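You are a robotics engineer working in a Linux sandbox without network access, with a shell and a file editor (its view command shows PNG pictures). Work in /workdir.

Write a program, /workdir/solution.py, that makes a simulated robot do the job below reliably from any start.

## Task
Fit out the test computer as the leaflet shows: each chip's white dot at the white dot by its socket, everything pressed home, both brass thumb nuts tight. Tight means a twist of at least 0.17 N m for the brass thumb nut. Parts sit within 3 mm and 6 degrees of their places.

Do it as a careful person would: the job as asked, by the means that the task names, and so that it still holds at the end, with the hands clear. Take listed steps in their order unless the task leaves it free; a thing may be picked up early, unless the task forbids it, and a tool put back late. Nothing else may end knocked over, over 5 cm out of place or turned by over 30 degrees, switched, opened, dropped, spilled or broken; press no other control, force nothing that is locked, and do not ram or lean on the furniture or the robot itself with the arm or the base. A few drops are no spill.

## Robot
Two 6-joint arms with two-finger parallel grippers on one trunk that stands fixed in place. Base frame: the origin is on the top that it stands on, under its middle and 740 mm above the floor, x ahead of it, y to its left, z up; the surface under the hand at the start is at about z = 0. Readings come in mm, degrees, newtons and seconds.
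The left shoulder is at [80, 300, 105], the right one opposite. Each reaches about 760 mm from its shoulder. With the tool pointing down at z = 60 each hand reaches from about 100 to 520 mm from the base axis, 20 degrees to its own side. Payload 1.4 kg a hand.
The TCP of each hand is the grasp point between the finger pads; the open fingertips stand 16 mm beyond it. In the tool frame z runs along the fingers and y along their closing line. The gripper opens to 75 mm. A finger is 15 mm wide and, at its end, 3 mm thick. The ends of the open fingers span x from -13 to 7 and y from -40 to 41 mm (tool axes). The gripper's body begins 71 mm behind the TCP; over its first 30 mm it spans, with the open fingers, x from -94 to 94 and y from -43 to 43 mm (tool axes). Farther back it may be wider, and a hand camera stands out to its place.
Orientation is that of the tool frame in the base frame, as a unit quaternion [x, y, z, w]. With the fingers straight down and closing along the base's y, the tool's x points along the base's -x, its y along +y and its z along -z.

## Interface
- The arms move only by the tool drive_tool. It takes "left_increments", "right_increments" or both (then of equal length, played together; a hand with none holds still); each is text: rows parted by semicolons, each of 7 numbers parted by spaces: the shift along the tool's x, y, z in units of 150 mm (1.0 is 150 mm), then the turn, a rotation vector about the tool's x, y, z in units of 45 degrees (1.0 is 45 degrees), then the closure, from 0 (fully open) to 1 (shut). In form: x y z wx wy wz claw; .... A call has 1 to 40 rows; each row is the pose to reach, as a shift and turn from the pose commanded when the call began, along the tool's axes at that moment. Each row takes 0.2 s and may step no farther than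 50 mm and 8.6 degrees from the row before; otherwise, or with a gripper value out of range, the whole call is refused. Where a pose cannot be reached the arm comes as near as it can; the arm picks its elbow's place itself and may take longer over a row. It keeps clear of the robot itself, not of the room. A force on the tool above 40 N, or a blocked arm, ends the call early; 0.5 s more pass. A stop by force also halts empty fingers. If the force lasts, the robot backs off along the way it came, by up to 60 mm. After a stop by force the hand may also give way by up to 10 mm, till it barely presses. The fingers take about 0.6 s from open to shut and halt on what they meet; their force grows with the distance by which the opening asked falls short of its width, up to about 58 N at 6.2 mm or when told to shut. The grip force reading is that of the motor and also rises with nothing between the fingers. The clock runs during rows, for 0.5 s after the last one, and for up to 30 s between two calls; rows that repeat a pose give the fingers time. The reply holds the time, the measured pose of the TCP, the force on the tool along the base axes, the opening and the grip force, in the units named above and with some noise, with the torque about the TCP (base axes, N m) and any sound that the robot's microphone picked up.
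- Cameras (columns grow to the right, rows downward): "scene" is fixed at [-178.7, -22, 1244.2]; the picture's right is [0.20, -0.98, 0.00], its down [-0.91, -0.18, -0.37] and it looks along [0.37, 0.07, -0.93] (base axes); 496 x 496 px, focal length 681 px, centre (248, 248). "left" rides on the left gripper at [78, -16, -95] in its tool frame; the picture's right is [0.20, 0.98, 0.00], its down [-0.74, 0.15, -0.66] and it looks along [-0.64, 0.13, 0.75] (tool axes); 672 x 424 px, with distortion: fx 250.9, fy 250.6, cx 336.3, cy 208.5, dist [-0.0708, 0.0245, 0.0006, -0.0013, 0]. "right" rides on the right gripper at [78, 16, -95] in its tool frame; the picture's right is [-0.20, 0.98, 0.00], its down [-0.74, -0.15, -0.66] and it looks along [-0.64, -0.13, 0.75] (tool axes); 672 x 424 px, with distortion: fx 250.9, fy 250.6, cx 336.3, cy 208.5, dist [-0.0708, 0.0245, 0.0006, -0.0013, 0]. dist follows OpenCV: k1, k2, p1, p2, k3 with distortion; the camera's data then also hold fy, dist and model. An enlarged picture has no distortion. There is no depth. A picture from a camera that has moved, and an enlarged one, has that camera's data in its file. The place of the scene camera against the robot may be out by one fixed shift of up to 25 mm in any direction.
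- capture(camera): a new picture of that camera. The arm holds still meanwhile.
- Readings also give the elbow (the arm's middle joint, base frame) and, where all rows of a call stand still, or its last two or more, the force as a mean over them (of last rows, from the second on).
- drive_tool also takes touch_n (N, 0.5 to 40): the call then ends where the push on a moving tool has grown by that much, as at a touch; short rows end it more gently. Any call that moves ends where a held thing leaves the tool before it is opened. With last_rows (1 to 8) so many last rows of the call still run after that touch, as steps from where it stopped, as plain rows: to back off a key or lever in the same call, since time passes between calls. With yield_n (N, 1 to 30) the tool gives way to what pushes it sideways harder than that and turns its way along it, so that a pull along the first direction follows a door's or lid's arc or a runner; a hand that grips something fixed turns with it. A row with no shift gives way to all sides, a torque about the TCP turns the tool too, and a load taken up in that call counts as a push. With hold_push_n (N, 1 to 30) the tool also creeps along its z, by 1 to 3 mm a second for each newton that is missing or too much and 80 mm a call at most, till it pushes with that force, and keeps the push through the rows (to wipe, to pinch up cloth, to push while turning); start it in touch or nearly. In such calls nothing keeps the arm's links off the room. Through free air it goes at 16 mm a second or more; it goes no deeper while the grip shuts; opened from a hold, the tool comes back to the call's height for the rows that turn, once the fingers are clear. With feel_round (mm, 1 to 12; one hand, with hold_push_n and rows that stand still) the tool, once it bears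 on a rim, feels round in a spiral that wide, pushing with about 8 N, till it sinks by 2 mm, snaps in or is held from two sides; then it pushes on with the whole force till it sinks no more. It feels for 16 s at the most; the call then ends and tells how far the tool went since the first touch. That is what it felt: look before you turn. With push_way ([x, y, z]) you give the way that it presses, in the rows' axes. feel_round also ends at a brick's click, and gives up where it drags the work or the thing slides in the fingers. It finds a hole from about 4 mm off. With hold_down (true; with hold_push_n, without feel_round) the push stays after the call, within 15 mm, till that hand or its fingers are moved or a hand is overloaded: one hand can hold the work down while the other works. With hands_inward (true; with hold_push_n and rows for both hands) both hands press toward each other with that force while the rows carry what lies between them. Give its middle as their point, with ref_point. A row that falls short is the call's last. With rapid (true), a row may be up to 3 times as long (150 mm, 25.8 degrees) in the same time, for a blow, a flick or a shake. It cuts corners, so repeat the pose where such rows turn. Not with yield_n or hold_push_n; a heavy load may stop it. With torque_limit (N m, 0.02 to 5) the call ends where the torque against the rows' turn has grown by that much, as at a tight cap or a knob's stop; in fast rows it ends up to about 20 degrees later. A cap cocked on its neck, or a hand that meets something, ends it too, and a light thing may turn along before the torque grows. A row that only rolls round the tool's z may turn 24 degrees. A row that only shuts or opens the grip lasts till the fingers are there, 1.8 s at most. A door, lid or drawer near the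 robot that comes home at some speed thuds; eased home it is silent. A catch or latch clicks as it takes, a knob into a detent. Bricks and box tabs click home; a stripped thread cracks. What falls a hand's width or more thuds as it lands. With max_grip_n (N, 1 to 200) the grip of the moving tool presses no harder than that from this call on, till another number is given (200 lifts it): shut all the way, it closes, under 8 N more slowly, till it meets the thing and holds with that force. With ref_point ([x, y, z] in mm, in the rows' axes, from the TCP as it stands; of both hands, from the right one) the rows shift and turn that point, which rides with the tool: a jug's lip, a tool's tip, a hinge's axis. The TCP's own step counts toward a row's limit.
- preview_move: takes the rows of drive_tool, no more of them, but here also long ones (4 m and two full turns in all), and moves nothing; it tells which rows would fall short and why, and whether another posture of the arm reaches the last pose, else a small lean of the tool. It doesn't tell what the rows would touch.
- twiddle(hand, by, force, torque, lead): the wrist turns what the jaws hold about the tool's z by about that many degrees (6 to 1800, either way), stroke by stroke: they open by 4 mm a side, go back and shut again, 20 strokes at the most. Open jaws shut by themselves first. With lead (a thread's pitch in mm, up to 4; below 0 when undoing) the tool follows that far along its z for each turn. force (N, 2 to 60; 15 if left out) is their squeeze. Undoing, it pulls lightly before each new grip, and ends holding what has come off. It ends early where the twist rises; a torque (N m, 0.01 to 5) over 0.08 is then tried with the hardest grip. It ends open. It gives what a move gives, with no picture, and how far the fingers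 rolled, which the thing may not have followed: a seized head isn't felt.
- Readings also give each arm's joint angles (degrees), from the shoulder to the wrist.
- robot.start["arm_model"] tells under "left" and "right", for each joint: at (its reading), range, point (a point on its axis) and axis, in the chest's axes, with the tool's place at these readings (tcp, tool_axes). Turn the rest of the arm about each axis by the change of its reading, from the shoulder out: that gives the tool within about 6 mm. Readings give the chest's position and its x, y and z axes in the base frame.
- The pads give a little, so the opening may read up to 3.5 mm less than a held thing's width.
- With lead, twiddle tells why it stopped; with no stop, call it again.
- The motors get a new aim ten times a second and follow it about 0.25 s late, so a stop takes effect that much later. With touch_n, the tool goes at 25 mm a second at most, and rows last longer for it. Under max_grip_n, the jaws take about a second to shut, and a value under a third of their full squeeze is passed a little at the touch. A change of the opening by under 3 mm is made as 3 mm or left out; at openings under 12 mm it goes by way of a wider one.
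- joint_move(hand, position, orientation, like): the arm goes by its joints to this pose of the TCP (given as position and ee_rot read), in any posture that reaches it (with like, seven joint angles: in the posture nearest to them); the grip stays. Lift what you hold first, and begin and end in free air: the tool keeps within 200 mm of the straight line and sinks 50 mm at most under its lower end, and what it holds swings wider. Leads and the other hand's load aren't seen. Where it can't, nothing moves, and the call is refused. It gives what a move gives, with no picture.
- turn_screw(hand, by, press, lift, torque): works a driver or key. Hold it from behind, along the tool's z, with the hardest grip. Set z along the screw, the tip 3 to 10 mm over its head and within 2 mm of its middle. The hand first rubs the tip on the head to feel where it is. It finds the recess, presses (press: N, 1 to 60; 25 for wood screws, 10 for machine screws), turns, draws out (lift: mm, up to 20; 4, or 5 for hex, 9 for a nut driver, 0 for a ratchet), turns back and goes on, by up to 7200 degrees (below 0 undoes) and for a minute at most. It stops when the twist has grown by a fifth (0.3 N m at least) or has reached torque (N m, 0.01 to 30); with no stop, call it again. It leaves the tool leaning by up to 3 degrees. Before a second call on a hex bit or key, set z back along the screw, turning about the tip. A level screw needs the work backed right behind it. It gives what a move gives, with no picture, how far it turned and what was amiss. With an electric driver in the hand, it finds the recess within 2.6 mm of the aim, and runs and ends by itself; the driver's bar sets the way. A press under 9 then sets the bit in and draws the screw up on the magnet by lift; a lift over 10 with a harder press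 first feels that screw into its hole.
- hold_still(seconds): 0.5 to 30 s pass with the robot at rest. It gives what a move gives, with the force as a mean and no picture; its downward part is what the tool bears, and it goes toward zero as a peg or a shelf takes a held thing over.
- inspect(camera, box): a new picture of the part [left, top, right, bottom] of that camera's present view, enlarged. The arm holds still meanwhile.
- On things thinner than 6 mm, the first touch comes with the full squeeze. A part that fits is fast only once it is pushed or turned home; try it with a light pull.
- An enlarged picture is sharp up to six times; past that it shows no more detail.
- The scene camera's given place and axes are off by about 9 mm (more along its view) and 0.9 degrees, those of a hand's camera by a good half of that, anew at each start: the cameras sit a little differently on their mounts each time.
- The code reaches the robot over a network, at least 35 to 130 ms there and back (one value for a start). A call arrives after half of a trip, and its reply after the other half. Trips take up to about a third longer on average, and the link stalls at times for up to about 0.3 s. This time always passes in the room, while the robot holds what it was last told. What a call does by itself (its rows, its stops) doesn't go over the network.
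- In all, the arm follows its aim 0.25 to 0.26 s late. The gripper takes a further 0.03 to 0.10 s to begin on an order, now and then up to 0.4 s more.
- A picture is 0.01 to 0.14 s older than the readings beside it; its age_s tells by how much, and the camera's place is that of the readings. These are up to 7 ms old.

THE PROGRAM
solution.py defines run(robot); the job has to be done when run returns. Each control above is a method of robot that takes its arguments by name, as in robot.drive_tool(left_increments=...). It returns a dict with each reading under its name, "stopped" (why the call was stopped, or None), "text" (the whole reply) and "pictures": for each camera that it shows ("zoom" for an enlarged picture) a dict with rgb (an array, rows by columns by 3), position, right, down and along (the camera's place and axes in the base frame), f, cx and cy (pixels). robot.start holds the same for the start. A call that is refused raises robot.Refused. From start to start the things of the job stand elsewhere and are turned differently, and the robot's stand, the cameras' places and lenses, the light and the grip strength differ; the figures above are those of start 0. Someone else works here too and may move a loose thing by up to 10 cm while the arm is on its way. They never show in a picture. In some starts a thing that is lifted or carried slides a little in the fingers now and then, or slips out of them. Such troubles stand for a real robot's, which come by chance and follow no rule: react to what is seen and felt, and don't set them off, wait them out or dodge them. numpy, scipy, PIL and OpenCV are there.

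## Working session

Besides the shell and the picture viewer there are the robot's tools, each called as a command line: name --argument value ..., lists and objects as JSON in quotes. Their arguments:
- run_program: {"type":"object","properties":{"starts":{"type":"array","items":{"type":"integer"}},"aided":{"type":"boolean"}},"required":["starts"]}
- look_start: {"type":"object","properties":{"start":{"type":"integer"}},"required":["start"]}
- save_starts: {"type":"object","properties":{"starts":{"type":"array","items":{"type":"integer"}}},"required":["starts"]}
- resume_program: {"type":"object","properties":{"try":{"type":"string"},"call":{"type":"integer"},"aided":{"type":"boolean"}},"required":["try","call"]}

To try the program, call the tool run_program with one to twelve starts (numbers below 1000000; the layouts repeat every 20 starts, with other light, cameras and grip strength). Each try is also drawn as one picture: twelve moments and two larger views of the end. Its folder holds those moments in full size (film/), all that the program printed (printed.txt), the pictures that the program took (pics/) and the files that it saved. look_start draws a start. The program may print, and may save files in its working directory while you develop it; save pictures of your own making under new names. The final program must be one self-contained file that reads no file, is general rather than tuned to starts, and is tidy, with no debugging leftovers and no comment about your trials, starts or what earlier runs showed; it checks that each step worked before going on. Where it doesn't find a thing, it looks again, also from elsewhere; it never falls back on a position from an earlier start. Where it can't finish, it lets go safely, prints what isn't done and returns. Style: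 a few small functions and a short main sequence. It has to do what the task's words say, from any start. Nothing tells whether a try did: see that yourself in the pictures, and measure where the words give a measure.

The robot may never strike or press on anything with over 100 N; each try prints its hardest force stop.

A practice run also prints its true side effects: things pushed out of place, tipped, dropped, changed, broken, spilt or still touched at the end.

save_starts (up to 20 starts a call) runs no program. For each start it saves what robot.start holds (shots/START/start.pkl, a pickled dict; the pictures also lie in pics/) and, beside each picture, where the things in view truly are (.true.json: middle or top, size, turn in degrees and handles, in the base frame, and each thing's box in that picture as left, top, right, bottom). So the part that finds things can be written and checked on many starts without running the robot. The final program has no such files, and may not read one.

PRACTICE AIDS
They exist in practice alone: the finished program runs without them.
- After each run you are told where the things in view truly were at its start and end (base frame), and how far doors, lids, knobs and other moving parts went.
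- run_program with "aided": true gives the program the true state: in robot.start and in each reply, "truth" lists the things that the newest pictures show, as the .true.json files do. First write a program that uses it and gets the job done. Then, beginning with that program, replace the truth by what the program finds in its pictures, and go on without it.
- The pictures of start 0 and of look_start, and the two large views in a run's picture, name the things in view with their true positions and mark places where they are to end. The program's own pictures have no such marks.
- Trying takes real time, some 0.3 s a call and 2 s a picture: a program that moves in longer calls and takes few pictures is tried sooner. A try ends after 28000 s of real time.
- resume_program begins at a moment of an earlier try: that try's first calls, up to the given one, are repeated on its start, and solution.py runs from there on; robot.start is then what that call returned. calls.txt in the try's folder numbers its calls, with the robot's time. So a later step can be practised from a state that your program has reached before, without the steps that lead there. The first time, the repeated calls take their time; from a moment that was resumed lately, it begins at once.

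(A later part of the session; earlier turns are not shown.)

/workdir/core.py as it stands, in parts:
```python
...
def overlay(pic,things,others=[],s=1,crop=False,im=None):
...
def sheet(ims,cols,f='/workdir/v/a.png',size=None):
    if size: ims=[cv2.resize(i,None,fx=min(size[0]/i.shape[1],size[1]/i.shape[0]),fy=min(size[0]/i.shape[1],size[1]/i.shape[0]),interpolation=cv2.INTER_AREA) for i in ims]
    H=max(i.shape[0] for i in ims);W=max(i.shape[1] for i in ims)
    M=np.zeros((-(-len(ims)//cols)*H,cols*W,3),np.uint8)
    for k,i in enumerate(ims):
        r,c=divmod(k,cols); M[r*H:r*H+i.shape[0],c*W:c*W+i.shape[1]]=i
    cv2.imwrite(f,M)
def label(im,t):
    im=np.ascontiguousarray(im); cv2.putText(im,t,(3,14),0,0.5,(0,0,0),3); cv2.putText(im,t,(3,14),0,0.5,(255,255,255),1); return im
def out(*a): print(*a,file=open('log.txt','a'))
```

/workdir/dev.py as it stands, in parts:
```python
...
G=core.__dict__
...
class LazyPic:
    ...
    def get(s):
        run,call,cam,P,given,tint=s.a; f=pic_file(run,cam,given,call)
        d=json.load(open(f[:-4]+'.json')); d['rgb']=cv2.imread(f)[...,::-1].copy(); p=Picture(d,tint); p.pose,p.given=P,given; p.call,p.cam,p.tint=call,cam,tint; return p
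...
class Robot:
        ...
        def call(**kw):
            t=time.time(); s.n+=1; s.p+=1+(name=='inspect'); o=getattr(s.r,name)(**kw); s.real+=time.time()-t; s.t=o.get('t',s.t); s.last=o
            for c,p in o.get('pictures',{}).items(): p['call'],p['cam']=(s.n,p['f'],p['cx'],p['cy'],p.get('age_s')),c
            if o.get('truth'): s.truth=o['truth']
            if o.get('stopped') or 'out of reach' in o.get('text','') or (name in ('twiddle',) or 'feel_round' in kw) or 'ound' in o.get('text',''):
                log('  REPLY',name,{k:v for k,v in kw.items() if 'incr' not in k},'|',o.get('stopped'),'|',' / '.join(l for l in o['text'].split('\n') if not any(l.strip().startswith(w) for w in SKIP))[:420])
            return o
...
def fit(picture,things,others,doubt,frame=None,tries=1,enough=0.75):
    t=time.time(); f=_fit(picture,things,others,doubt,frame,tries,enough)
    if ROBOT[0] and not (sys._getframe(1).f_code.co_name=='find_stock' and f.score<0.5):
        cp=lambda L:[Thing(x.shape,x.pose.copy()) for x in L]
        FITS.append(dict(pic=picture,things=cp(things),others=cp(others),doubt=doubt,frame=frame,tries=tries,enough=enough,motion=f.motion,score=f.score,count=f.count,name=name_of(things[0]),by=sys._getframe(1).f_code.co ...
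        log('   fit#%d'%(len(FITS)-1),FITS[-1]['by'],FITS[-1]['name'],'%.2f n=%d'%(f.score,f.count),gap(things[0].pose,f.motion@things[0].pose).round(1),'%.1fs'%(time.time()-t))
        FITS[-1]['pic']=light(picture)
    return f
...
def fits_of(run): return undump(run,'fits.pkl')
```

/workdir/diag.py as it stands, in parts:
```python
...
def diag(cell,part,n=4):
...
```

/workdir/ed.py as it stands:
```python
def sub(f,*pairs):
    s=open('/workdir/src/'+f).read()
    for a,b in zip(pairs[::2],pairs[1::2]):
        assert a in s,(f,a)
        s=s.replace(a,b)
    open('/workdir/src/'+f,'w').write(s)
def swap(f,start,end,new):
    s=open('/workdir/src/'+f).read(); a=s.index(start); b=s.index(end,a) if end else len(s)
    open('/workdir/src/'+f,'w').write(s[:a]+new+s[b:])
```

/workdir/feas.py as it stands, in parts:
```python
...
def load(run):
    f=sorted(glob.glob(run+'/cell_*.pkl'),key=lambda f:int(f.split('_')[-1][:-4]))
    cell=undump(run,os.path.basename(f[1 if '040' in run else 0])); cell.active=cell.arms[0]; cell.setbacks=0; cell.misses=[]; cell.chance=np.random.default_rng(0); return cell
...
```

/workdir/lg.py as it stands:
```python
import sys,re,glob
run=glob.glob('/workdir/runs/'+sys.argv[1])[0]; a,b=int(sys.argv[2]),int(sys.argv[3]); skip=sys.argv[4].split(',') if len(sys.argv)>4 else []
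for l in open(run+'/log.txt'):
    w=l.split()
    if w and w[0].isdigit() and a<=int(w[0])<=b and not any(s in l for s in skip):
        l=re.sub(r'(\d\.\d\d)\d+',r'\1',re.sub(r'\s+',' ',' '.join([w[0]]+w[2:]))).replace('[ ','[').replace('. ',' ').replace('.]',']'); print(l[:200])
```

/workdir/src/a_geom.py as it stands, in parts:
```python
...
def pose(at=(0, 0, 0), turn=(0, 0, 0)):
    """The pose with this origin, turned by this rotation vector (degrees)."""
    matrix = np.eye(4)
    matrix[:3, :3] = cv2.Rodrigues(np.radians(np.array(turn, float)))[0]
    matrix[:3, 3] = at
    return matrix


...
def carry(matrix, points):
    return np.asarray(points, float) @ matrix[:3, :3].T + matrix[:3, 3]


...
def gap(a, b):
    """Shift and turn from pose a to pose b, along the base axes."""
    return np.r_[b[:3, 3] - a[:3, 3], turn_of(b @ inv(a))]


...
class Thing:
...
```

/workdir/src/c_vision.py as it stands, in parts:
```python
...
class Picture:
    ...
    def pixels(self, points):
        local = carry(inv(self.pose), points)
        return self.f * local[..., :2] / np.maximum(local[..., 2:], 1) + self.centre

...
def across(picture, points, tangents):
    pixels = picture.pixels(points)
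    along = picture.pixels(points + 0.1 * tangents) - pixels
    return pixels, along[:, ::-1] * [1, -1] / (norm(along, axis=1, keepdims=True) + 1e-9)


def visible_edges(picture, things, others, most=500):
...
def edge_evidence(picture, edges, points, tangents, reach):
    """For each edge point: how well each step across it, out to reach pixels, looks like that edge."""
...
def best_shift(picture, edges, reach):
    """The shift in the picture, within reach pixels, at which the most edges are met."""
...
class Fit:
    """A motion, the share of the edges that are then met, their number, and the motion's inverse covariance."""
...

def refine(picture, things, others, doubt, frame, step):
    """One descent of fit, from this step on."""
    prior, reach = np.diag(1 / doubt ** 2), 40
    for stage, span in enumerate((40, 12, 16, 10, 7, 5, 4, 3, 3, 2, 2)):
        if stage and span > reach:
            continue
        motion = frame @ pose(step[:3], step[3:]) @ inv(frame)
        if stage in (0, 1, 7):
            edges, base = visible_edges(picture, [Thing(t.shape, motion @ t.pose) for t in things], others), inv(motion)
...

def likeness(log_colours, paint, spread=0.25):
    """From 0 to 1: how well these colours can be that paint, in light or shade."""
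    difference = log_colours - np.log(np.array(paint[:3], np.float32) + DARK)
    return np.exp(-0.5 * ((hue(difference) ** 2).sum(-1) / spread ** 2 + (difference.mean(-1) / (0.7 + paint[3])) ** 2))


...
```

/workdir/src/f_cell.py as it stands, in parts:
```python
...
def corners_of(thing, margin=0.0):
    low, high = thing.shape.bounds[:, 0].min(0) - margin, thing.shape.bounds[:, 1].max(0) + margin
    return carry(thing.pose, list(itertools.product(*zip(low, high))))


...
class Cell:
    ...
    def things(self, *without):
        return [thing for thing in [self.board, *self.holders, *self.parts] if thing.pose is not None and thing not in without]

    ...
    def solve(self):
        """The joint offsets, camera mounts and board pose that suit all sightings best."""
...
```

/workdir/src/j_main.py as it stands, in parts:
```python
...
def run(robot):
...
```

```bash
cd /workdir && python lg.py 064_start16 490 500 held | cut -c1-190 | head -14; python lg.py 064_start16 625 640 held | cut -c1-190 | head -20; grep -E "FOUND fuse|CONFIRMED fuse|DROPPED fuse" runs/064_start16/log.txt | cut -c1-140; python lg.py 064_start15 296 330 held,sight | grep -E "wipe|stood" | cut -c1-150 | tail -22
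```

```text
490 fit#375 sight BOARD 0.72 n=761 [-0.8 -0.8 -0.2 -0 0.3 -0.5] 0.4s
490 fit#376 see_seated fuse 0.92 n=98 [0.3 -0.1 -0.1 -0.2 -0.7 -0.3] 0.1s
490 seen at seat 0.91 -0.06 [0.25 -0.11 -0.09 -0.21 -0.72 -0.35]
490 CHECKPOINT
490 STEP 6 fuse
490 MOVE fuse right False DRAG 7.10 [482.02 2.85 22.54 13.21 -10.77 -107.28] [-35 -60.62] tilt 11.00 [10.4 3.45 20.38]
494 fit#377 sight fuse 0.27 n=172 [1.6 -2.7 0.1 -0.1 -0 -3.3] 0.8s
494 TROUBLE Lost('the fuse is not where it was')
498 LOOKOUT left [60 25 60 83 110 -100]
499 fit#378 search BOARD 0.78 n=349 [0.6 1.4 -0 0 0 -0.2] 0.2s
500 fit#379 fit_holder TRAY 0.88 n=487 [-0.6 -1.5 -0.1 0.1 -0 0.1] 0.4s
500 candidate 0.60 [492.44 -7.04 2.25] 13
625 fit#497 fit_holder RACK 0.87 n=100 [-0.6 -3.6 0.3 -0 0 -0.2] 0.3s
626 LOOKOUT left [20 0 90 83 90 100]
627 fit#498 search BOARD 0.73 n=316 [1.3 4.7 -3.4 0.6 -0.1 -0 ] 0.4s
628 fit#499 fit_holder TRAY 0.86 n=287 [0.3 -1.6 0.3 0.1 0 0 ] 0.2s
629 LOOKOUT left [20 -15 120 83 70 50]
630 fit#500 search BOARD 0.88 n=514 [-2.5 2.3 -4.4 0.5 0.6 -0.2] 0.3s
630 candidate 0.53 [496.37 -11.11 2.25] 13
631 fit#501 fit_loose LYING_FUSE 0.74 n=20 [0 -1.8 0.8 -2.2 -1.5 -1.2] 0.4s
631 fit#502 fit_loose LYING_FUSE 0.64 n=160 [1.9 -1.2 -0.4 0 2.9 -0.7] 0.8s
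631 fit#503 fit_loose LYING_FUSE 0.00 n=0 [0 0 0 0 0 -0] 0.1s
631 fit#504 fit_loose LYING_FUSE 0.29 n=133 [0.5 0.5 1.2 -6.4 3.8 -1.1] 0.9s
631 score fuse [np.float64(0.64), np.float64(0.29)] [475.28 4.6 19.88 -2.8 1.95 -111.64]
631 FOUND fuse loose [474.59 4.9 20.38 -2.8 1.95 -111.64]
631 MOVE fuse right True grip 16.16 [474.59 4.9 20.38 -2.8 1.95 -111.64] [-227.83 8.29] tilt -29.99 [1.94 -0 17.66]
635 fit#505 sight fuse 0.10 n=156 [7.3 -6.3 -0.2 0 -0 0.5] 1.6s
635 TROUBLE Lost('the fuse is not where it was')
639 LOOKOUT left [60 25 60 83 110 -100]
640 fit#506 search BOARD 0.76 n=374 [0.8 1.7 0.2 0.1 -0.1 -0.2] 0.5s
  70    159 FOUND fuse loose [ 491.24   -3.25    7.21   -4.17   -1.31 -111.82]
  75    173 DROPPED fuse
  79    173 FOUND fuse loose [ 487.16    5.29   20.33    0.13   -4.22 -110.69]
  80    173 FOUND fuse loose [456.28  93.48  -0.12  -0.04   0.05  94.56]
  83    183 CONFIRMED fuse True [456.69  93.11  -0.11   0.11  -0.14  94.03]
  92    196 DROPPED fuse
  94    196 FOUND fuse loose [ 483.48   -5.66   20.2   -10.42    0.97 -111.89]
 104    220 DROPPED fuse
 106    220 FOUND fuse loose [ 483.54    1.29   20.29    1.11   -1.7  -109.14]
 113    233 DROPPED fuse
 114    233 FOUND fuse loose [486.53  -3.77  19.72  13.92 -10.26  64.36]
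 117    242 DROPPED fuse
 118    242 FOUND fuse loose [ 484.93   -6.47   20.13  -11.      1.82 -111.39]
 121    246 DROPPED fuse
 122    246 FOUND fuse loose [ 491.27   -1.34   20.38   -0.77    2.04 -111.79]
 125    254 DROPPED fuse
 126    254 FOUND fuse loose [ 486.28    5.67   20.31   -2.89   -7.22 -113.48]
 129    258 DROPPED fuse
 130    258 FOUND fuse loose [ 492.83    2.7    20.05   -0.95    0.33 -111.76]
 133    266 DROPPED fuse
 142    284 FOUND fuse loose [ 484.91   -6.35   19.83  -10.56   -2.17 -111.  ]
 145    292 DROPPED fuse
 146    292 FOUND fuse loose [487.38  -5.72  19.51  16.93  -8.38  63.45]
 149    300 DROPPED fuse
 346    680 FOUND fuse loose [ 483.57    3.82   21.65    5.49  -12.65 -110.95]
 350    686 FOUND fuse loose [453.68 125.25  -0.09   0.37   0.17  91.61]
 353    692 DROPPED fuse
 354    692 FOUND fuse loose [ 493.29    3.54   22.      8.53    0.58 -110.34]
 357    701 CONFIRMED fuse True [454.53 125.88  -0.     0.54   0.22  92.05]
 358    701 DROPPED fuse
 368    714 FOUND fuse loose [ 485.48   24.54   20.62   -4.82    3.97 -113.4 ]
 371    722 DROPPED fuse
 372    722 FOUND fuse loose [ 488.53    0.11   22.21    9.62    2.32 -109.64]
 375    727 DROPPED fuse
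 376    727 FOUND fuse loose [ 485.31   -6.24   20.19  -10.66    2.31 -111.24]
 379    735 DROPPED fuse
 380    735 FOUND fuse loose [ 490.32    5.08   22.18    9.66   -0.33 -109.69]
 383    744 DROPPED fuse
 403    780 FOUND fuse loose [ 480.22   -5.91   20.42   -9.63    1.89 -111.95]
 406    788 DROPPED fuse
 407    788 FOUND fuse loose [ 491.98    3.46   22.04    8.89    1.44 -110.87]
 410    796 DROPPED fuse
 411    796 FOUND fuse loose [ 482.02    2.85   22.54   13.21  -10.77 -107.28]
 508    985 FOUND fuse loose [ 485.97    5.63   19.93   -2.08   -2.59 -113.05]
 511    989 DROPPED fuse
 512    989 FOUND fuse loose [ 492.53    3.     20.14   -0.21    0.4  -111.68]
 515    998 DROPPED fuse
 516    998 FOUND fuse loose [ 485.84    1.05   22.52   10.13   -9.26 -109.59]
 519   1002 DROPPED fuse
 520   1002 FOUND fuse loose [ 485.07   -6.58   20.14   -9.4     1.18 -110.82]
 523   1007 DROPPED fuse
 524   1007 FOUND fuse loose [ 491.22   -0.97   20.45    1.      2.18 -111.66]
 527   1014 DROPPED fuse
 528   1014 FOUND fuse loose [ 486.92    5.62   21.96    8.29   -8.05 -109.49]
 531   1021 DROPPED fuse
 556   1070 FOUND fuse loose [ 485.2     7.57   19.76   -7.92   -0.9  -115.07]
 559   1076 DROPPED fuse
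 560   1076 FOUND fuse loose [486.89  -3.74  19.5   13.41 -10.47  64.5 ]
 564   1084 DROPPED fuse
 571   1099 FOUND fuse loose [ 483.78    3.63   21.2     3.66  -10.76 -111.  ]
 574   1103 DROPPED fuse
 575   1103 FOUND fuse loose [ 492.5     2.75   20.22   -0.02    0.35 -111.63]
 578   1110 DROPPED fuse
 579   1110 FOUND fuse loose [ 485.99    1.11   22.3     9.61   -9.3  -109.73]
 582   1115 DROPPED fuse
 583   1115 FOUND fuse loose [ 485.     -6.62   20.05   -9.25    0.65 -110.72]
 586   1119 DROPPED fuse
 587   1119 FOUND fuse loose [ 491.25   -1.41   20.27   -0.58    1.63 -111.86]
 590   1127 DROPPED fuse
 591   1127 FOUND fuse loose [ 486.98    5.73   22.11    8.03   -7.93 -109.5 ]
 594   1134 DROPPED fuse
 631   1194 FOUND fuse loose [ 474.59    4.9    20.38   -2.8     1.95 -111.64]
 645   1229 FOUND fuse loose [ 480.55    3.11   20.02   -5.43    0.35 -111.81]
 648   1235 DROPPED fuse
 649   1235 FOUND fuse loose [ 488.99   -0.32   22.02    8.53    1.55 -110.06]
 652   1239 DROPPED fuse
 653   1239 FOUND fuse loose [ 484.96   -6.54   20.04   -8.99    0.62 -110.36]
 656   1248 DROPPED fuse
 657   1248 FOUND fuse loose [486.36  -3.48  19.72  13.71 -10.89  64.63]
 660   1256 DROPPED fuse
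 669   1268 FOUND fuse loose [482.06  -1.69  20.07   9.44  -6.15  63.47]
 672   1272 DROPPED fuse
 673   1272 FOUND fuse loose [ 492.36    2.81   20.23   -0.25    0.32 -111.65]
 676   1280 DROPPED fuse
 677   1280 FOUND fuse loose [ 486.05    1.03   22.28    9.04   -8.91 -109.76]
 680   1284 DROPPED fuse
 681   1284 FOUND fuse loose [ 483.45   -5.92   20.37  -10.6     1.57 -112.02]
 684   1292 DROPPED fuse
 685   1292 FOUND fuse loose [487.35  -5.72  19.49  17.3   -7.75  63.22]
 689   1300 DROPPED fuse
 719   1346 FOUND fuse loose [ 480.73   -3.22   20.07   -6.53    0.6  -110.6 ]
 722   1350 DROPPED fuse
 723   1350 FOUND fuse loose [ 486.37   -8.31   19.67   -7.96   -2.61 -110.43]
 726   1359 DROPPED fuse
 727   1359 FOUND fuse loose [486.38  -3.47  19.84  13.65 -10.5   64.58]
 730   1367 DROPPED fuse
 731   1367 FOUND fuse loose [ 484.66   -6.38   20.15  -11.31    3.08 -111.28]
 734   1372 DROPPED fuse
 735   1372 FOUND fuse loose [ 491.22   -0.54   20.42   -0.42    1.72 -111.74]
 738   1380 DROPPED fuse
 739   1380 FOUND fuse loose [ 487.15    4.55   20.33   -1.3     0.86 -109.14]
 742   1386 DROPPED fuse
 749   1396 FOUND fuse loose [ 477.7   -10.58   20.18   -7.41   -0.47 -110.05]
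 753   1400 DROPPED fuse
 754   1400 FOUND fuse loose [ 482.59    2.42   22.76   12.38  -10.12 -108.19]
 757   1408 DROPPED fuse
 758   1408 FOUND fuse loose [487.38  -5.81  19.43  16.11  -9.96  63.6 ]
 762   1416 DROPPED fuse
 767   1424 FOUND fuse loose [ 485.47    6.44   21.07    4.1    -5.92 -110.44]
 770   1428 DROPPED fuse
 771   1428 FOUND fuse loose [ 492.41    2.79   20.26    0.23   -2.38 -110.82]
 774   1436 DROPPED fuse
 790   1467 FOUND fuse loose [ 480.07   -1.73   20.15  -11.63   -1.53 -115.27]
 793   1471 DROPPED fuse
 794   1471 FOUND fuse loose [ 488.72   -0.16   22.24    9.31    2.16 -109.72]
 797   1475 DROPPED fuse
 798   1475 FOUND fuse loose [ 484.94   -6.45   20.32  -10.69    3.91 -111.06]
 801   1483 DROPPED fuse
 802   1483 FOUND fuse loose [486.33  -3.6   19.91  14.79  -8.73  63.89]
 805   1492 DROPPED fuse
 813   1503 FOUND fuse loose [ 485.84    5.56   19.72   -2.19   -3.16 -112.75]
 816   1507 DROPPED fuse
 817   1507 FOUND fuse loose [ 492.35    2.84   20.2     0.18    0.04 -111.62]
 820   1515 DROPPED fuse
 821   1515 FOUND fuse loose [ 485.92    0.94   22.28    9.26   -9.09 -109.77]
 824   1518 DROPPED fuse
 825   1518 FOUND fuse loose [ 482.14   -6.58   20.55   -8.65    2.89 -110.95]
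 828   1527 DROPPED fuse
 829   1527 FOUND fuse loose [487.31  -5.66  19.65  16.65  -8.64  63.52]
 833   1535 DROPPED fuse
 838   1539 FOUND fuse loose [ 479.21   -9.87   20.08   -6.53    0.13 -110.45]
 841   1544 DROPPED fuse
 842   1544 FOUND fuse loose [ 488.15    0.34   22.81   12.09    1.83 -108.57]
 845   1551 DROPPED fuse
 846   1551 FOUND fuse loose [ 486.34    5.45   20.03   -3.2    -6.46 -113.53]
 849   1558 DROPPED fuse
 871   1608 FOUND fuse loose [ 483.48    3.62   21.63    5.21  -13.29 -111.26]
 874   1612 DROPPED fuse
 875   1612 FOUND fuse loose [ 492.35    2.8    20.18   -0.81    0.3  -111.6 ]
 878   1620 DROPPED fuse
 883   1624 FOUND fuse loose [ 478.36   -0.     20.01   -4.81   -0.42 -110.83]
 886   1629 DROPPED fuse
 887   1629 FOUND fuse loose [ 488.72   -0.1    21.99    8.84    2.05 -109.86]
 890   1634 DROPPED fuse
 891   1634 FOUND fuse loose [ 484.91   -6.36   20.27  -10.97    3.29 -111.17]
 894   1642 DROPPED fuse
 895   1642 FOUND fuse loose [486.05  -3.74  19.84  14.18 -10.15  64.4 ]
 898   1650 DROPPED fuse
 911   1680 FOUND fuse loose [ 486.2     6.18   20.27   -1.01    0.71 -110.21]
 914   1688 DROPPED fuse
 915   1688 FOUND fuse loose [ 487.97    0.44   22.78   11.92    2.03 -108.7 ]
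 918   1695 DROPPED fuse
 919   1695 FOUND fuse loose [ 486.43    5.29   19.93   -2.6    -5.65 -113.42]
 922   1702 DROPPED fuse
 923   1702 FOUND fuse loose [ 483.65   -5.88   20.11   -8.14    1.74 -111.01]
 926   1710 DROPPED fuse
 927   1710 FOUND fuse loose [487.22  -5.59  19.56  16.71  -8.66  63.46]
 930   1718 DROPPED fuse
 931   1718 FOUND fuse loose [ 481.77    3.38   23.49   18.7   -16.88 -107.34]
299 wipe 6 [-10.36 0.31 -18.65] [-0.4 1.6 -0.6] 7.2 18.5 [([307.0, 396.0, 50.0], [43.0, 58.0], -150.0, 57)]
300 wipe 9 [-10.2 0.5 -17.27] [-1.8 1.8 -1.2] 7.3 18.5 [([307.0, 396.0, 51.0], [44.0, 59.0], -150.0, 56)]
301 wipe 12 [-9.32 0.67 -14.32] [-3.2 0.7 -1 ] 5.3 18.6 [([307.0, 396.0, 54.0], [46.0, 62.0], -150.0, 51)]
302 wipe 15 [-7.37 0.96 -12.46] [-0.9 1.7 -1.6] 5.6 18.6 [([308.0, 395.0, 55.0], [46.0, 64.0], -150.0, 43)]
303 wipe 18 [-3.85 0.45 -9.28] [-1.1 2.3 -2.2] 5.7 18.6 [([309.0, 394.0, 57.0], [47.0, 67.0], -150.0, 28)]
304 wipe 21 [-1.69 0.22 -6.5 ] [-1.4 2.2 -1.9] 5.8 18.6 [([309.0, 392.0, 59.0], [49.0, 69.0], -150.0, 20)]
305 wipe 24 [0.2 0.53 -4.37] [-2 1.6 -2.7] 6.0 18.6 [([309.0, 392.0, 61.0], [51.0, 71.0], -150.0, 11)]
311 stood -12.38 9.99 [([300.0, 53.0, 175.0], [165.0, 186.0], 45.0, 12)]
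319 wipe 6 [-0.22 -0.04 -18.68] [0.7 1.2 0.5] 7.2 18.5 [([309.0, 392.0, 47.0], [37.0, 57.0], -150.0, 13)]
325 stood -18.43 9.99 [([297.0, 56.0, 194.0], [184.0, 204.0], 44.0, 13)]
330 wipe 6 [-5.82 -0.52 -21.44] [-1.8 0.6 -1.5] 7.2 18.5 []
```

```bash
cd /workdir && python lg.py 064_start10 167 300 held,fit#,LOOKOUT,candidate | cut -c1-200 | head -50
```

```text
167 seen at seat 0.96 -0.07 [0.13 -0.06 -0.37 0.65 -0.72 0.15]
167 CHECKPOINT
167 STEP 2 ROM
167 MOVE ROM left True grip 1.85 [183.9 608.25 11.51 0.09 0.09 -96.34] [99.42 -326.11] tilt -10.00 [-0.57 0 20.37]
178 gripped [0.28 -0 1.7 0 0.2 -0 ] 15.0
181 TROUBLE Lost('the ROM is not where it was')
192 score ROM 0.99 67
198 score ROM 0.84 44
233 score ROM 0.99 90
236 MOVE ROM left True grip 7.62 [140.22 619.05 11.51 -0.04 0.06 83.23] [143.1 -336.91] tilt -38.00 [-11.39 0 20.32]
245 gripped [0.68 0 0.95 -0 0.1 0 ] 15.0
249 miss [-2.89 -2.35 -11.84 -0.38 0.14 -0.36] in hand [-0.58 -0.24 0.39 0.07 0.24 -0.02]
254 miss [0.04 0.97 -2.51 0.03 0.05 0.25] in hand [-0.49 -0.34 0.75 0.22 0.38 -0.29]
259 miss [-0.24 1.3 -2.3 0.38 0.03 -0.24] in hand [-0.67 -0.19 0.36 0.4 0.45 -0.22]
264 miss [-0.32 2.04 -2.08 0.74 0.06 -0.14] in hand [-0.59 -0.15 0.26 0.5 0.34 -0.24]
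269 miss [-0.44 2.79 -2.21 0.66 0.11 -0.22] in hand [-0.7 -0.22 0.36 0.5 0.35 -0.19]
274 miss [-0.39 3.07 -2.42 1.39 -0.31 -0.13] in hand [-0.66 -0.25 0.43 0.21 0.52 -0.36]
279 miss [-0.5 3.42 -2.32 0.83 0.32 -0.19] in hand [-0.43 -0.17 0.32 0.44 0.38 -0.26]
283 TROUBLE Trouble("the ROM can't be lined up")
```

```bash
cd /workdir && grep -E "(FOUND|CONFIRMED|DROPPED) (clamp|thumb)" runs/064_start16/log.txt | cut -c1-120 | head; python - <<'EOF'
from dev import *
for t in json.load(open(glob.glob('shots/16/pics/*scene.true.json')[0])):
    if any(k in t['name'] for k in('bar','fuse','nut')): print(t['name'],t.get('centre'),t.get('foot_top_z'),t.get('yaw'),t.get('tilt'))
F=fits_of('/workdir/runs/064_start16')
idx=[i for i,d in enumerate(F) if d['by']=='fit_loose' and 'FUSE' in d['name'] and d['things'][0].pose[2,3]>15 and d['score']>.55]
ims=[]
for i in idx[0:24:4]+[377,505]:
    d=F[i]; p=d['pic'].get(); P=d['motion']@d['things'][0].pose; c=p.pixels(P[:3,3]); k=p.f/norm(P[:3,3]-p.pose[:3,3])
    im=overlay(p,[Thing(d['things'][0].shape,P)],d['others'],2); w=int(2*k*45)
    ims.append(label(cv2.resize(cv2.getRectSubPix(im,(2*w,2*w),(float(2*c[0]),float(2*c[1]))),(380,380)),f'{i} {d["score"]:.2f}'))
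sheet(ims,4)
EOF
```

```text
  67    159 FOUND clamp bar loose [483.8   38.56  -0.03  -0.04  -0.14 -90.69]
  68    159 FOUND thumb nut loose [ 467.01 -133.31   -0.06    0.27    0.18  104.9 ]
  74    173 CONFIRMED clamp bar False [480.88  45.    12.39   0.33  -0.41 -90.28]
  78    173 FOUND thumb nut loose [481.26 -48.71  -0.02   0.19  -0.38 153.21]
  91    196 CONFIRMED thumb nut True [481.02 -49.82  -0.23   0.15  -0.23 153.97]
 103    220 CONFIRMED thumb nut True [ 467.37 -132.25   -0.18    0.54    0.19  104.95]Traceback (most recent call last):
  File "<stdin>", line 3, in <module>
  File "<stdin>", line 3, in <genexpr>
TypeError: string indices must be integers, not 'str'
```

View /workdir/v/a.png

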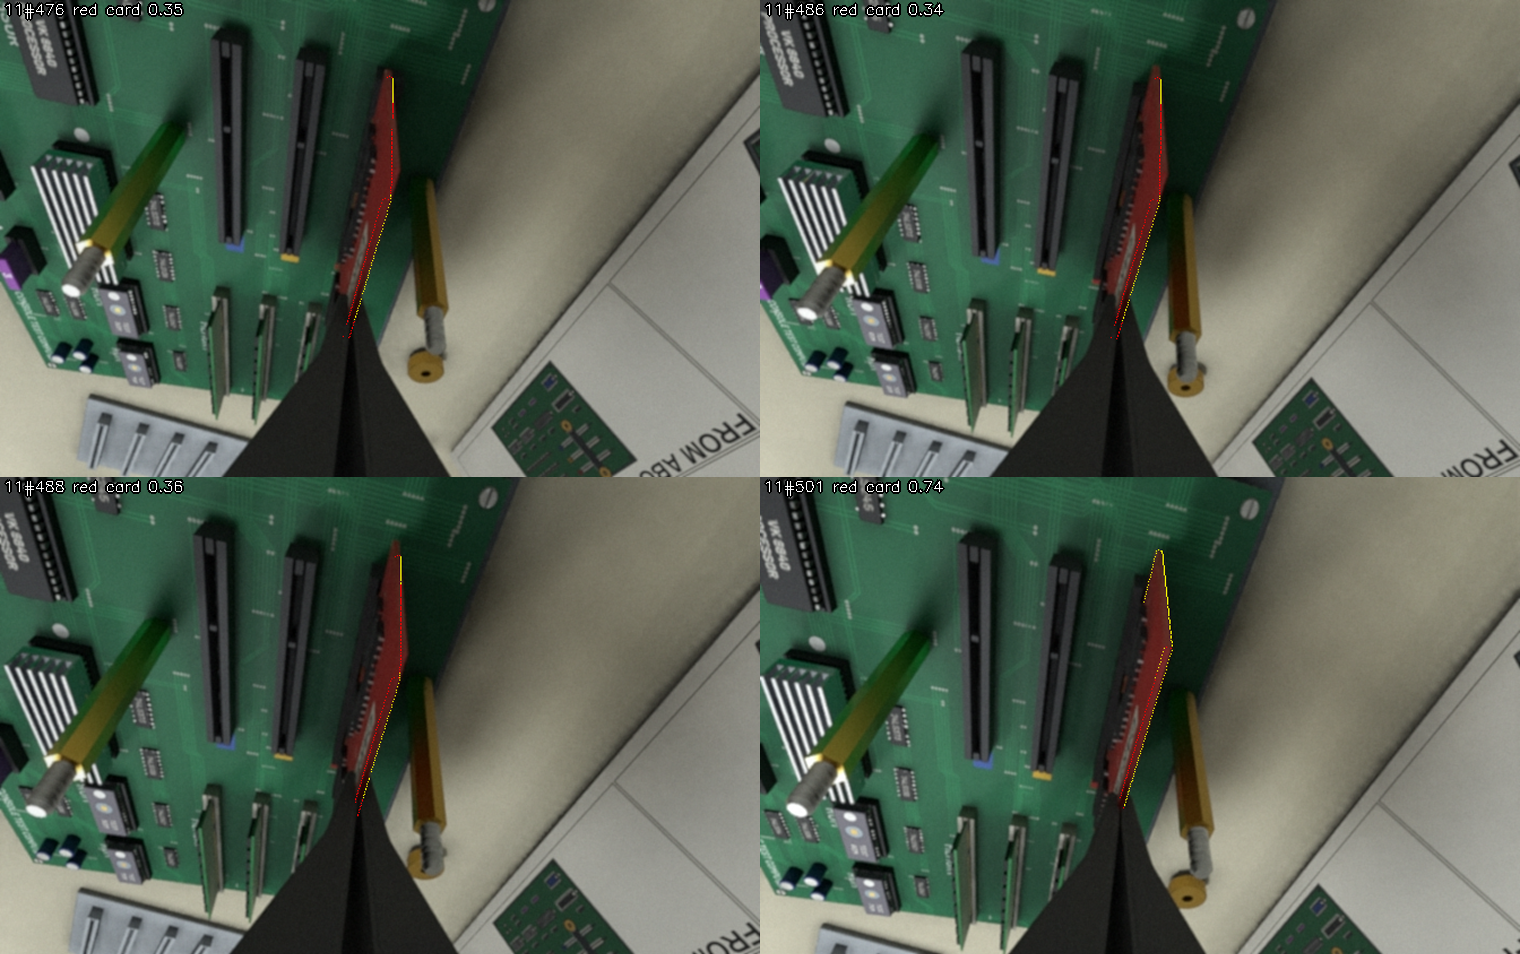

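```bash
cd /workdir && awk '$1>181 && $1<236' runs/064_start10/log.txt | grep -E "candidate|fit_loose|LOOKOUT" | cut -c1-110 | head -24; python - <<'EOF'
from dev import *
F=fits_of('/workdir/runs/064_start10')
idx=[i for i,d in enumerate(F) if d['by']=='search' and 181<d['pic'].call[0]<240 and d['score']>.6][:4]+[i for i,d in enumerate(F) if d['by']=='see_held' and d['pic'].call[0] in(249,279)][::2]
ims=[]
for i in idx:
    d=F[i]; p=d['pic'].get(); X=np.array([261,303,25.]); c=p.pixels(X); k=p.f/norm(X-p.pose[:3,3]); w=int(k*60)
    ims.append(label(cv2.resize(cv2.getRectSubPix(p.rgb[...,::-1].copy(),(2*w,2*w),(float(c[0]),float(c[1]))),(380,380),interpolation=cv2.INTER_CUBIC),f'{i} {d["pic"].call[0]}'))
sheet(ims,3)
EOF
```

```text
 184    339 LOOKOUT left [-20   0  90  83  90   0]
 187    343 LOOKOUT left [20  0 90 83 90 50]
 190    347 LOOKOUT left [-20 -15 120  83 110 -50]
 193    352 LOOKOUT left [ 20 -15 120  83  70  50]
 196    356 LOOKOUT left [-40   0  90  83  90   0]
 199    362 LOOKOUT left [ -20    0   90   83  110 -100]
 202    368 LOOKOUT left [  60    0   90   83  110 -100]
 205    375 LOOKOUT left [ 40 -15 120  60  70 100]
 207    379 LOOKOUT left [ 0 25 60 83 90  0]
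 209    383 LOOKOUT left [ -40    0   90   83  110 -100]
 212    388 LOOKOUT left [-60   0  90  83  90 -50]
 215    394 LOOKOUT left [ 60   0  90  83 110 -50]
 218    400 LOOKOUT left [-100    0   90   83   90 -100]
 220    406 LOOKOUT left [-40   0  90  83  70 100]
 222    411 LOOKOUT left [ 60 -15 120  83  70  50]
 224    415 LOOKOUT left [-20   0  90  83  70  50]
 226    418 LOOKOUT left [-60   0  90  83  90  50]
 229    424 LOOKOUT left [ 40   0  90  83  70 100]
 231    430 LOOKOUT left [-80   0  90  83  90 -50]
 234    436 LOOKOUT left [  0 -15 120  83  70  50]
```

View /workdir/v/a.png

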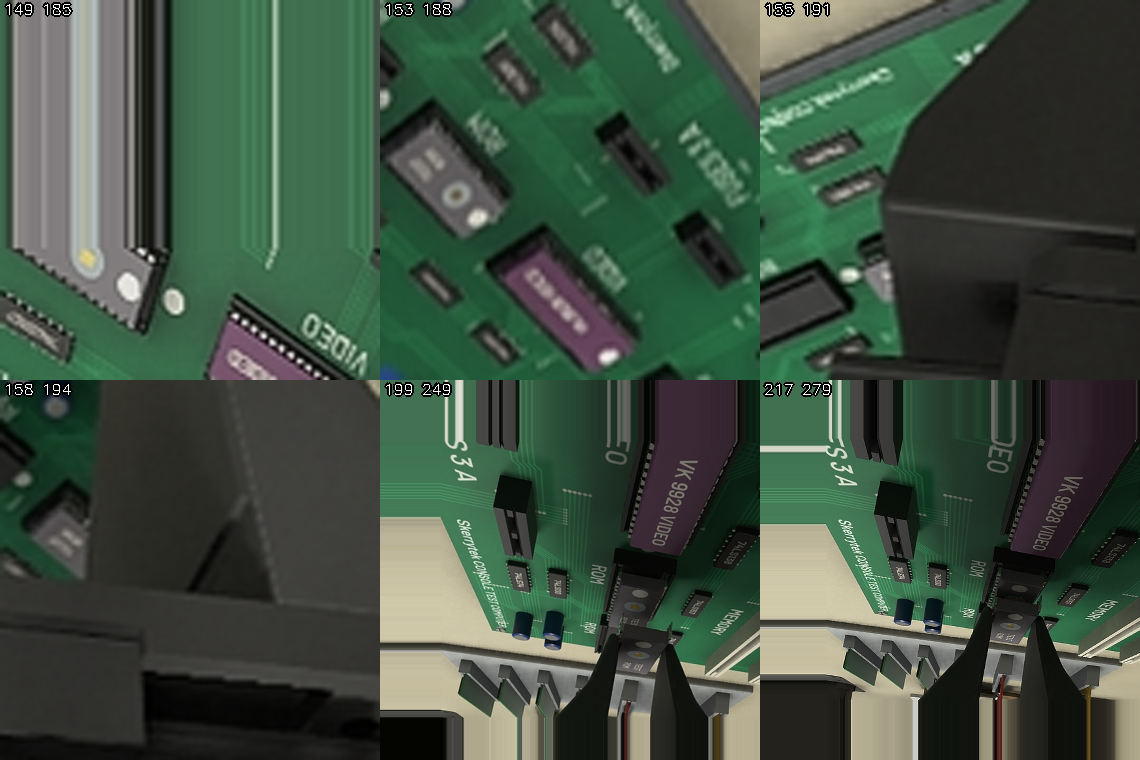

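```bash
cd /workdir && cat > t73.py <<'EOF'
from dev import *
import multiprocessing as mp
def one(run):
    F=fits_of(run); out=[]; last=None
    for i,d in enumerate(F):
        if d['by']=='show_held': last=i
        if d['by']=='see_held' and d['tries']==4 and any(k in d['name'] for k in('fuse','memory','card')) and last is not None:
            last=None; p=d['pic'].get(); f=core.fit.__wrapped__ if 0 else None
            s=dev_fit(p,d['things'],d['others'],(2,0.7,3,1,3,1),d['frame'],10,0.9); g=gap(d['frame'],s.motion@d['frame']); g=d['frame'][:3,:3].T@g[:3]
            out.append('%s %.2f/%.2f%s'%(d['name'][:3],d['score'],s.score,'(%.1f,%.1f)**'%(g[0],g[2]) if s.score>d['score']+.15 else ''))
    return run[-11:]+' '+' '.join(out)
import dev; dev_fit=dev._fit
with mp.Pool(2) as P:
    for s in P.imap(one,sorted(glob.glob('/workdir/runs/06[34]_*'))): print(s)
EOF
OMP_NUM_THREADS=1 OPENBLAS_NUM_THREADS=1 timeout 550 python t73.py
```

```text
063_start22 fus 0.76/0.76 fus 0.71/0.73 mem 0.40/0.52 mem 0.47/0.56 mem 0.59/0.71 mem 0.58/0.68 red 0.68/0.68 yel 0.65/0.65 blu 0.29/0.30
063_start24 fus 0.57/0.59 fus 0.74/0.77 mem 0.69/0.76 mem 0.61/0.72 mem 0.57/0.68 mem 0.58/0.74(-1.8,1.4)** red 0.69/0.71 yel 0.67/0.69 blu 0.30/0.33 blu 0.33/0.33 blu 0.27/0.28
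063_start25 fus 0.77/0.82 fus 0.94/0.94 mem 0.51/0.60 mem 0.53/0.59 mem 0.48/0.59 mem 0.50/0.58 red 0.64/0.71 yel 0.54/0.73(1.6,1.4)** blu 0.38/0.38
063_start28 fus 0.73/0.74 fus 0.68/0.53
064_start10 
064_start11 fus 0.54/0.62 fus 0.73/0.83 mem 0.39/0.51 mem 0.35/0.41 mem 0.52/0.59 mem 0.60/0.66 red 0.35/0.68(3.0,2.9)** red 0.78/0.81 yel 0.59/0.68 blu 0.42/0.43
064_start12 fus 0.73/0.79 fus 0.26/0.70(-1.4,5.1)** mem 0.53/0.66 mem 0.60/0.70 mem 0.51/0.60 mem 0.56/0.71(-1.9,2.0)** red 0.69/0.70 yel 0.69/0.74 yel 0.76/0.75 blu 0.28/0.28
064_start13 fus 0.76/0.75 fus 0.70/0.88(-0.7,1.1)** mem 0.47/0.67(-2.1,1.8)** mem 0.45/0.62(-1.6,2.2)** mem 0.59/0.65 mem 0.64/0.86(-0.9,1.5)** red 0.69/0.74 red 0.72/0.73
064_start14 fus 0.84/0.93 fus 0.54/0.79(-3.0,2.1)**
064_start15 fus 0.85/0.85 fus 0.64/0.77 fus 0.61/0.74
064_start16 fus 0.65/0.68
064_start17 fus 0.67/0.72 fus 0.80/0.88 mem 0.40/0.57(-2.6,0.5)** mem 0.30/0.61(-2.4,1.6)** mem 0.40/0.65(-2.5,1.2)** mem 0.42/0.62(-2.5,0.8)** mem 0.31/0.60(-2.0,-2.9)** mem 0.24/0.55(-2.8,1.5)** mem 0.35/0.56(-2.1,1.2)** mem 0.51/0.76(-2.5,1.1)** red 0.59/0.69 red 0.61/0.69 yel 0.58/0.66 yel 0.59/0.65 blu 0.24/0.33
064_start18 fus 0.79/0.87 fus 0.66/0.89(-2.1,1.7)**
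064_start19 fus 0.88/0.88 fus 0.68/0.84(-1.6,1.2)** fus 0.90/0.93 mem 0.71/0.75 mem 0.62/0.77(-1.8,1.5)** mem 0.58/0.73 mem 0.70/0.81 red 0.85/0.89 yel 0.75/0.92(-1.3,0.8)** blu 0.41/0.74(-2.6,1.2)**
064_start28 fus 0.81/0.90 fus 0.31/0.58(1.0,-4.2)** fus 0.56/0.53 fus 0.40/0.59(0.2,-3.1)** fus 0.71/0.59 fus 0.41/0.68(0.5,-3.4)** fus 0.40/0.58(0.4,-3.2)** fus 0.70/0.57 fus 0.77/0.78 mem 0.47/0.70(-2.0,1.0)** mem 0.46/0.68(-2.0,1.2)** mem 0.52/0.71(-1.9,0.2)** mem 0.54/0.73(-1.8,1.7)** red 0.66/0.71 yel 0.65/0.63 blu 0.36/0.36
/064_start9 fus 0.46/0.57 fus 0.68/0.71 mem 0.70/0.72 mem 0.70/0.70 mem 0.55/0.59 mem 0.65/0.70 red 0.74/0.76 yel 0.68/0.70 blu 0.35/0.34
```

```bash
cd /workdir && cp -r src old/src_ctx10 && python - <<'EOF'
from ed import *
swap('c_vision.py','def refine(picture, things','def likeness(','''def leverage(picture, points, tangents, frame, step):
    """How many pixels each edge point moves across its edge for each millimetre and degree of the step."""
    normals, local = across(picture, points, tangents)[1], carry(inv(picture.pose), points)
    pull = np.c_[normals, -(normals * local[:, :2]).sum(1) / local[:, 2]] * picture.f / local[:, 2:]
    pull = pull @ picture.pose[:3, :3].T @ frame[:3, :3]
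    return np.c_[pull, np.radians(np.cross(carry(inv(frame), points) - step[:3], pull))]


def matches(picture, edges, points, tangents, span, together):
    """How far off each edge point finds its edge, all together or each by itself; how clearly; and how much that counts."""
    if together:
        offset, strength = across(picture, points, tangents)[1] @ best_shift(picture, edges, span), np.ones(len(points))
    else:
        _, _, offset, strength = edge_evidence(picture, edges, points, tangents, span)
        choice = (strength * np.exp(-0.5 * (offset / (0.7 * span)) ** 2)).argmax(1)[:, None]
        offset, strength = (np.take_along_axis(a, choice, 1)[:, 0] for a in (offset, strength))
    return offset, strength, edges.worth * min(1, 60 / len(points))


def refine(views, things, doubt, frame, step):
    """One descent of a fit, from this step on."""
    prior, reach = np.diag(1 / doubt ** 2), 40
    for stage, span in enumerate((40, 12, 16, 10, 7, 5, 4, 3, 3, 2, 2)):
        if stage and span > reach:
            continue
        motion = frame @ pose(step[:3], step[3:]) @ inv(frame)
        if stage in (0, 1, 7):
            moved, base = [Thing(thing.shape, motion @ thing.pose) for thing in things], inv(motion)
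            shown = [(picture, visible_edges(picture, moved, others)) for picture, others in views]
            shown = [(picture, edges) for picture, edges in shown if len(edges.points) >= 12]
            if not shown:
                return Fit(np.eye(4))
        lines = [(carry(motion @ base, edges.points), edges.tangents @ (motion @ base)[:3, :3].T) for _, edges in shown]
        slopes = np.concatenate([leverage(picture, *line, frame, step) for (picture, _), line in zip(shown, lines)])
        if stage == 0:
            reach = int(np.clip(2.5 * np.percentile(norm(slopes * doubt, axis=1), 80), 4, 40))
        span, change = min(span, reach), np.zeros(6)
        offset, strength, worth = np.hstack([matches(*view, *line, span, stage < 2) for view, line in zip(shown, lines)])
        for _ in range(4):
            miss = offset - slopes @ change
            trust = worth * strength / (1 + (miss / (0.3 * span)) ** 2) ** (1 if span > 3 else 2) / (0.25 * span) ** 2
            weight = slopes.T @ (slopes * trust[:, None])
            change = np.linalg.solve(weight + prior, slopes.T @ (offset * trust) - prior @ step)
        step = step + change
    score = np.average((strength > 0.2) * (abs(miss) < 1.4), weights=worth) - 0.002 * step @ prior @ step
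    return Fit(frame @ pose(step[:3], step[3:]) @ inv(frame), score, len(miss), weight)


def fit_views(views, things, doubt, frame=None, tries=1, enough=0.75):
    """The motion that lays things, as one body, over the pictures of all views. A view is a picture and the
    other things that may hide them or show behind them.

    doubt holds how far they may be off, in mm and degrees along the axes of frame (the first one's pose).
    """
    frame, doubt, best = things[0].pose if frame is None else frame, np.array(doubt, float), Fit(np.eye(4))
    for kick in np.random.default_rng(0).normal(size=(tries, 6)) * (np.arange(tries) > 0)[:, None]:
        best = max(best, refine(views, things, doubt, frame, kick * doubt), key=lambda found: found.score)
        if best.score > enough:
            break
    return best


def fit(picture, things, others, doubt, frame=None, tries=1, enough=0.75):
    return fit_views([(picture, others)], things, doubt, frame, tries, enough)


''')
EOF
grep -n "def swap" -A8 ed.py; grep -n "def likeness" src/c_vision.py
cat > t74.py <<'EOF'
from dev import *
import dev, multiprocessing as mp
def groups(run):
    F=fits_of(run); G=[]
    for i,d in enumerate(F):
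        if d['by']=='see_seated' and 'nut' not in d['name']:
            c=d['pic'].call[0]
            if G and G[-1][-1][1]['name']==d['name'] and c-G[-1][-1][1]['pic'].call[0]<5: G[-1].append((i,d))
            else: G.append([(i,d)])
    return G
def one(run):
    out=[]
    for g in groups(run):
        if not any(k in g[0][1]['name'] for k in sys.argv[2].split(',')): continue
        views=[(d['pic'].get(),d['others']) for i,d in g[:3]]; T=g[0][1]['things'][0]
        f=fit_views(views,[T],(1.2,1.2,2,2,2,2.5),T.pose,12,0.9); P=f.motion@T.pose; C=corners_of(T); dev_=carry(f.motion,C)-C
        out.append('%s#%d/%d %.2f xy%.1f z%.1f,%.1f'%(g[0][1]['name'][:3],g[0][0],len(g),f.score,norm(dev_[:,:2],axis=1).max(),dev_[:,2].min(),dev_[:,2].max()))
    return run[-11:]+' '+' | '.join(out)
if __name__=='__main__':
  with mp.Pool(2) as P:
    for s in P.imap(one,sorted(glob.glob('/workdir/runs/'+sys.argv[1]))): print(s,flush=True)
EOF
OMP_NUM_THREADS=1 OPENBLAS_NUM_THREADS=1 timeout 570 python t74.py '06[234]_*' heat
```

```text
7:def swap(f,start,end,new):
8-    s=open('/workdir/src/'+f).read(); a=s.index(start); b=s.index(end,a) if end else len(s)
9-    open('/workdir/src/'+f,'w').write(s[:a]+new+s[b:])
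211:def likeness(log_colours, paint, spread=0.25):
062_start20 hea#311/3 0.90 xy2.7 z0.7,1.6 | hea#318/2 0.92 xy2.9 z0.7,1.6
062_start21 hea#303/2 0.92 xy0.4 z-0.8,-0.4
062_start22 
062_start23 hea#297/2 0.94 xy0.3 z-0.5,-0.2
062_start24 
062_start25 hea#374/2 0.91 xy0.2 z-0.9,-0.5
062_start26 hea#272/2 0.94 xy0.3 z-0.7,-0.4
062_start28 
063_start22 hea#289/2 0.97 xy0.3 z-0.7,-0.6
063_start24 hea#292/2 0.90 xy0.5 z-0.8,-0.5
063_start25 hea#280/2 0.93 xy0.3 z-0.5,-0.1
063_start28 
064_start10 
064_start11 hea#304/3 0.87 xy2.7 z0.8,1.5 | hea#311/2 0.84 xy2.9 z0.8,1.4 | hea#333/3 0.58 xy1.7 z1.6,2.9 | hea#340/3 0.63 xy2.8 z0.5,3.3 | hea#361/2 0.78 xy2.7 z-0.7,0.4 | hea#366/2 0.81 xy3.9 z-1.2,1.7 | hea#385/3 0.90 xy1.1 z-0.7,-0.2
064_start12 hea#276/2 0.95 xy0.4 z-0.8,-0.5
064_start13 hea#278/2 0.57 xy2.6 z-1.8,-0.1
064_start14 
064_start15 
064_start16 
064_start17 hea#274/2 0.84 xy2.5 z0.8,1.5 | hea#279/2 0.85 xy2.4 z1.1,1.5 | hea#301/2 0.84 xy1.1 z-0.5,-0.2
064_start18 
064_start19 hea#291/2 0.91 xy2.4 z0.5,1.9
064_start28 hea#391/2 0.83 xy3.1 z0.7,1.3 | hea#396/2 0.84 xy3.1 z0.5,1.4 | hea#421/2 0.84 xy2.7 z-1.2,1.3 | hea#426/2 0.82 xy2.7 z-1.1,1.3 | hea#448/3 0.89 xy0.9 z-0.9,-0.5
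/064_start9 hea#306/3 0.65 xy2.8 z0.3,3.4 | hea#313/3 0.63 xy2.9 z0.4,3.3 | hea#334/3 0.92 xy1.0 z-0.8,-0.3
```

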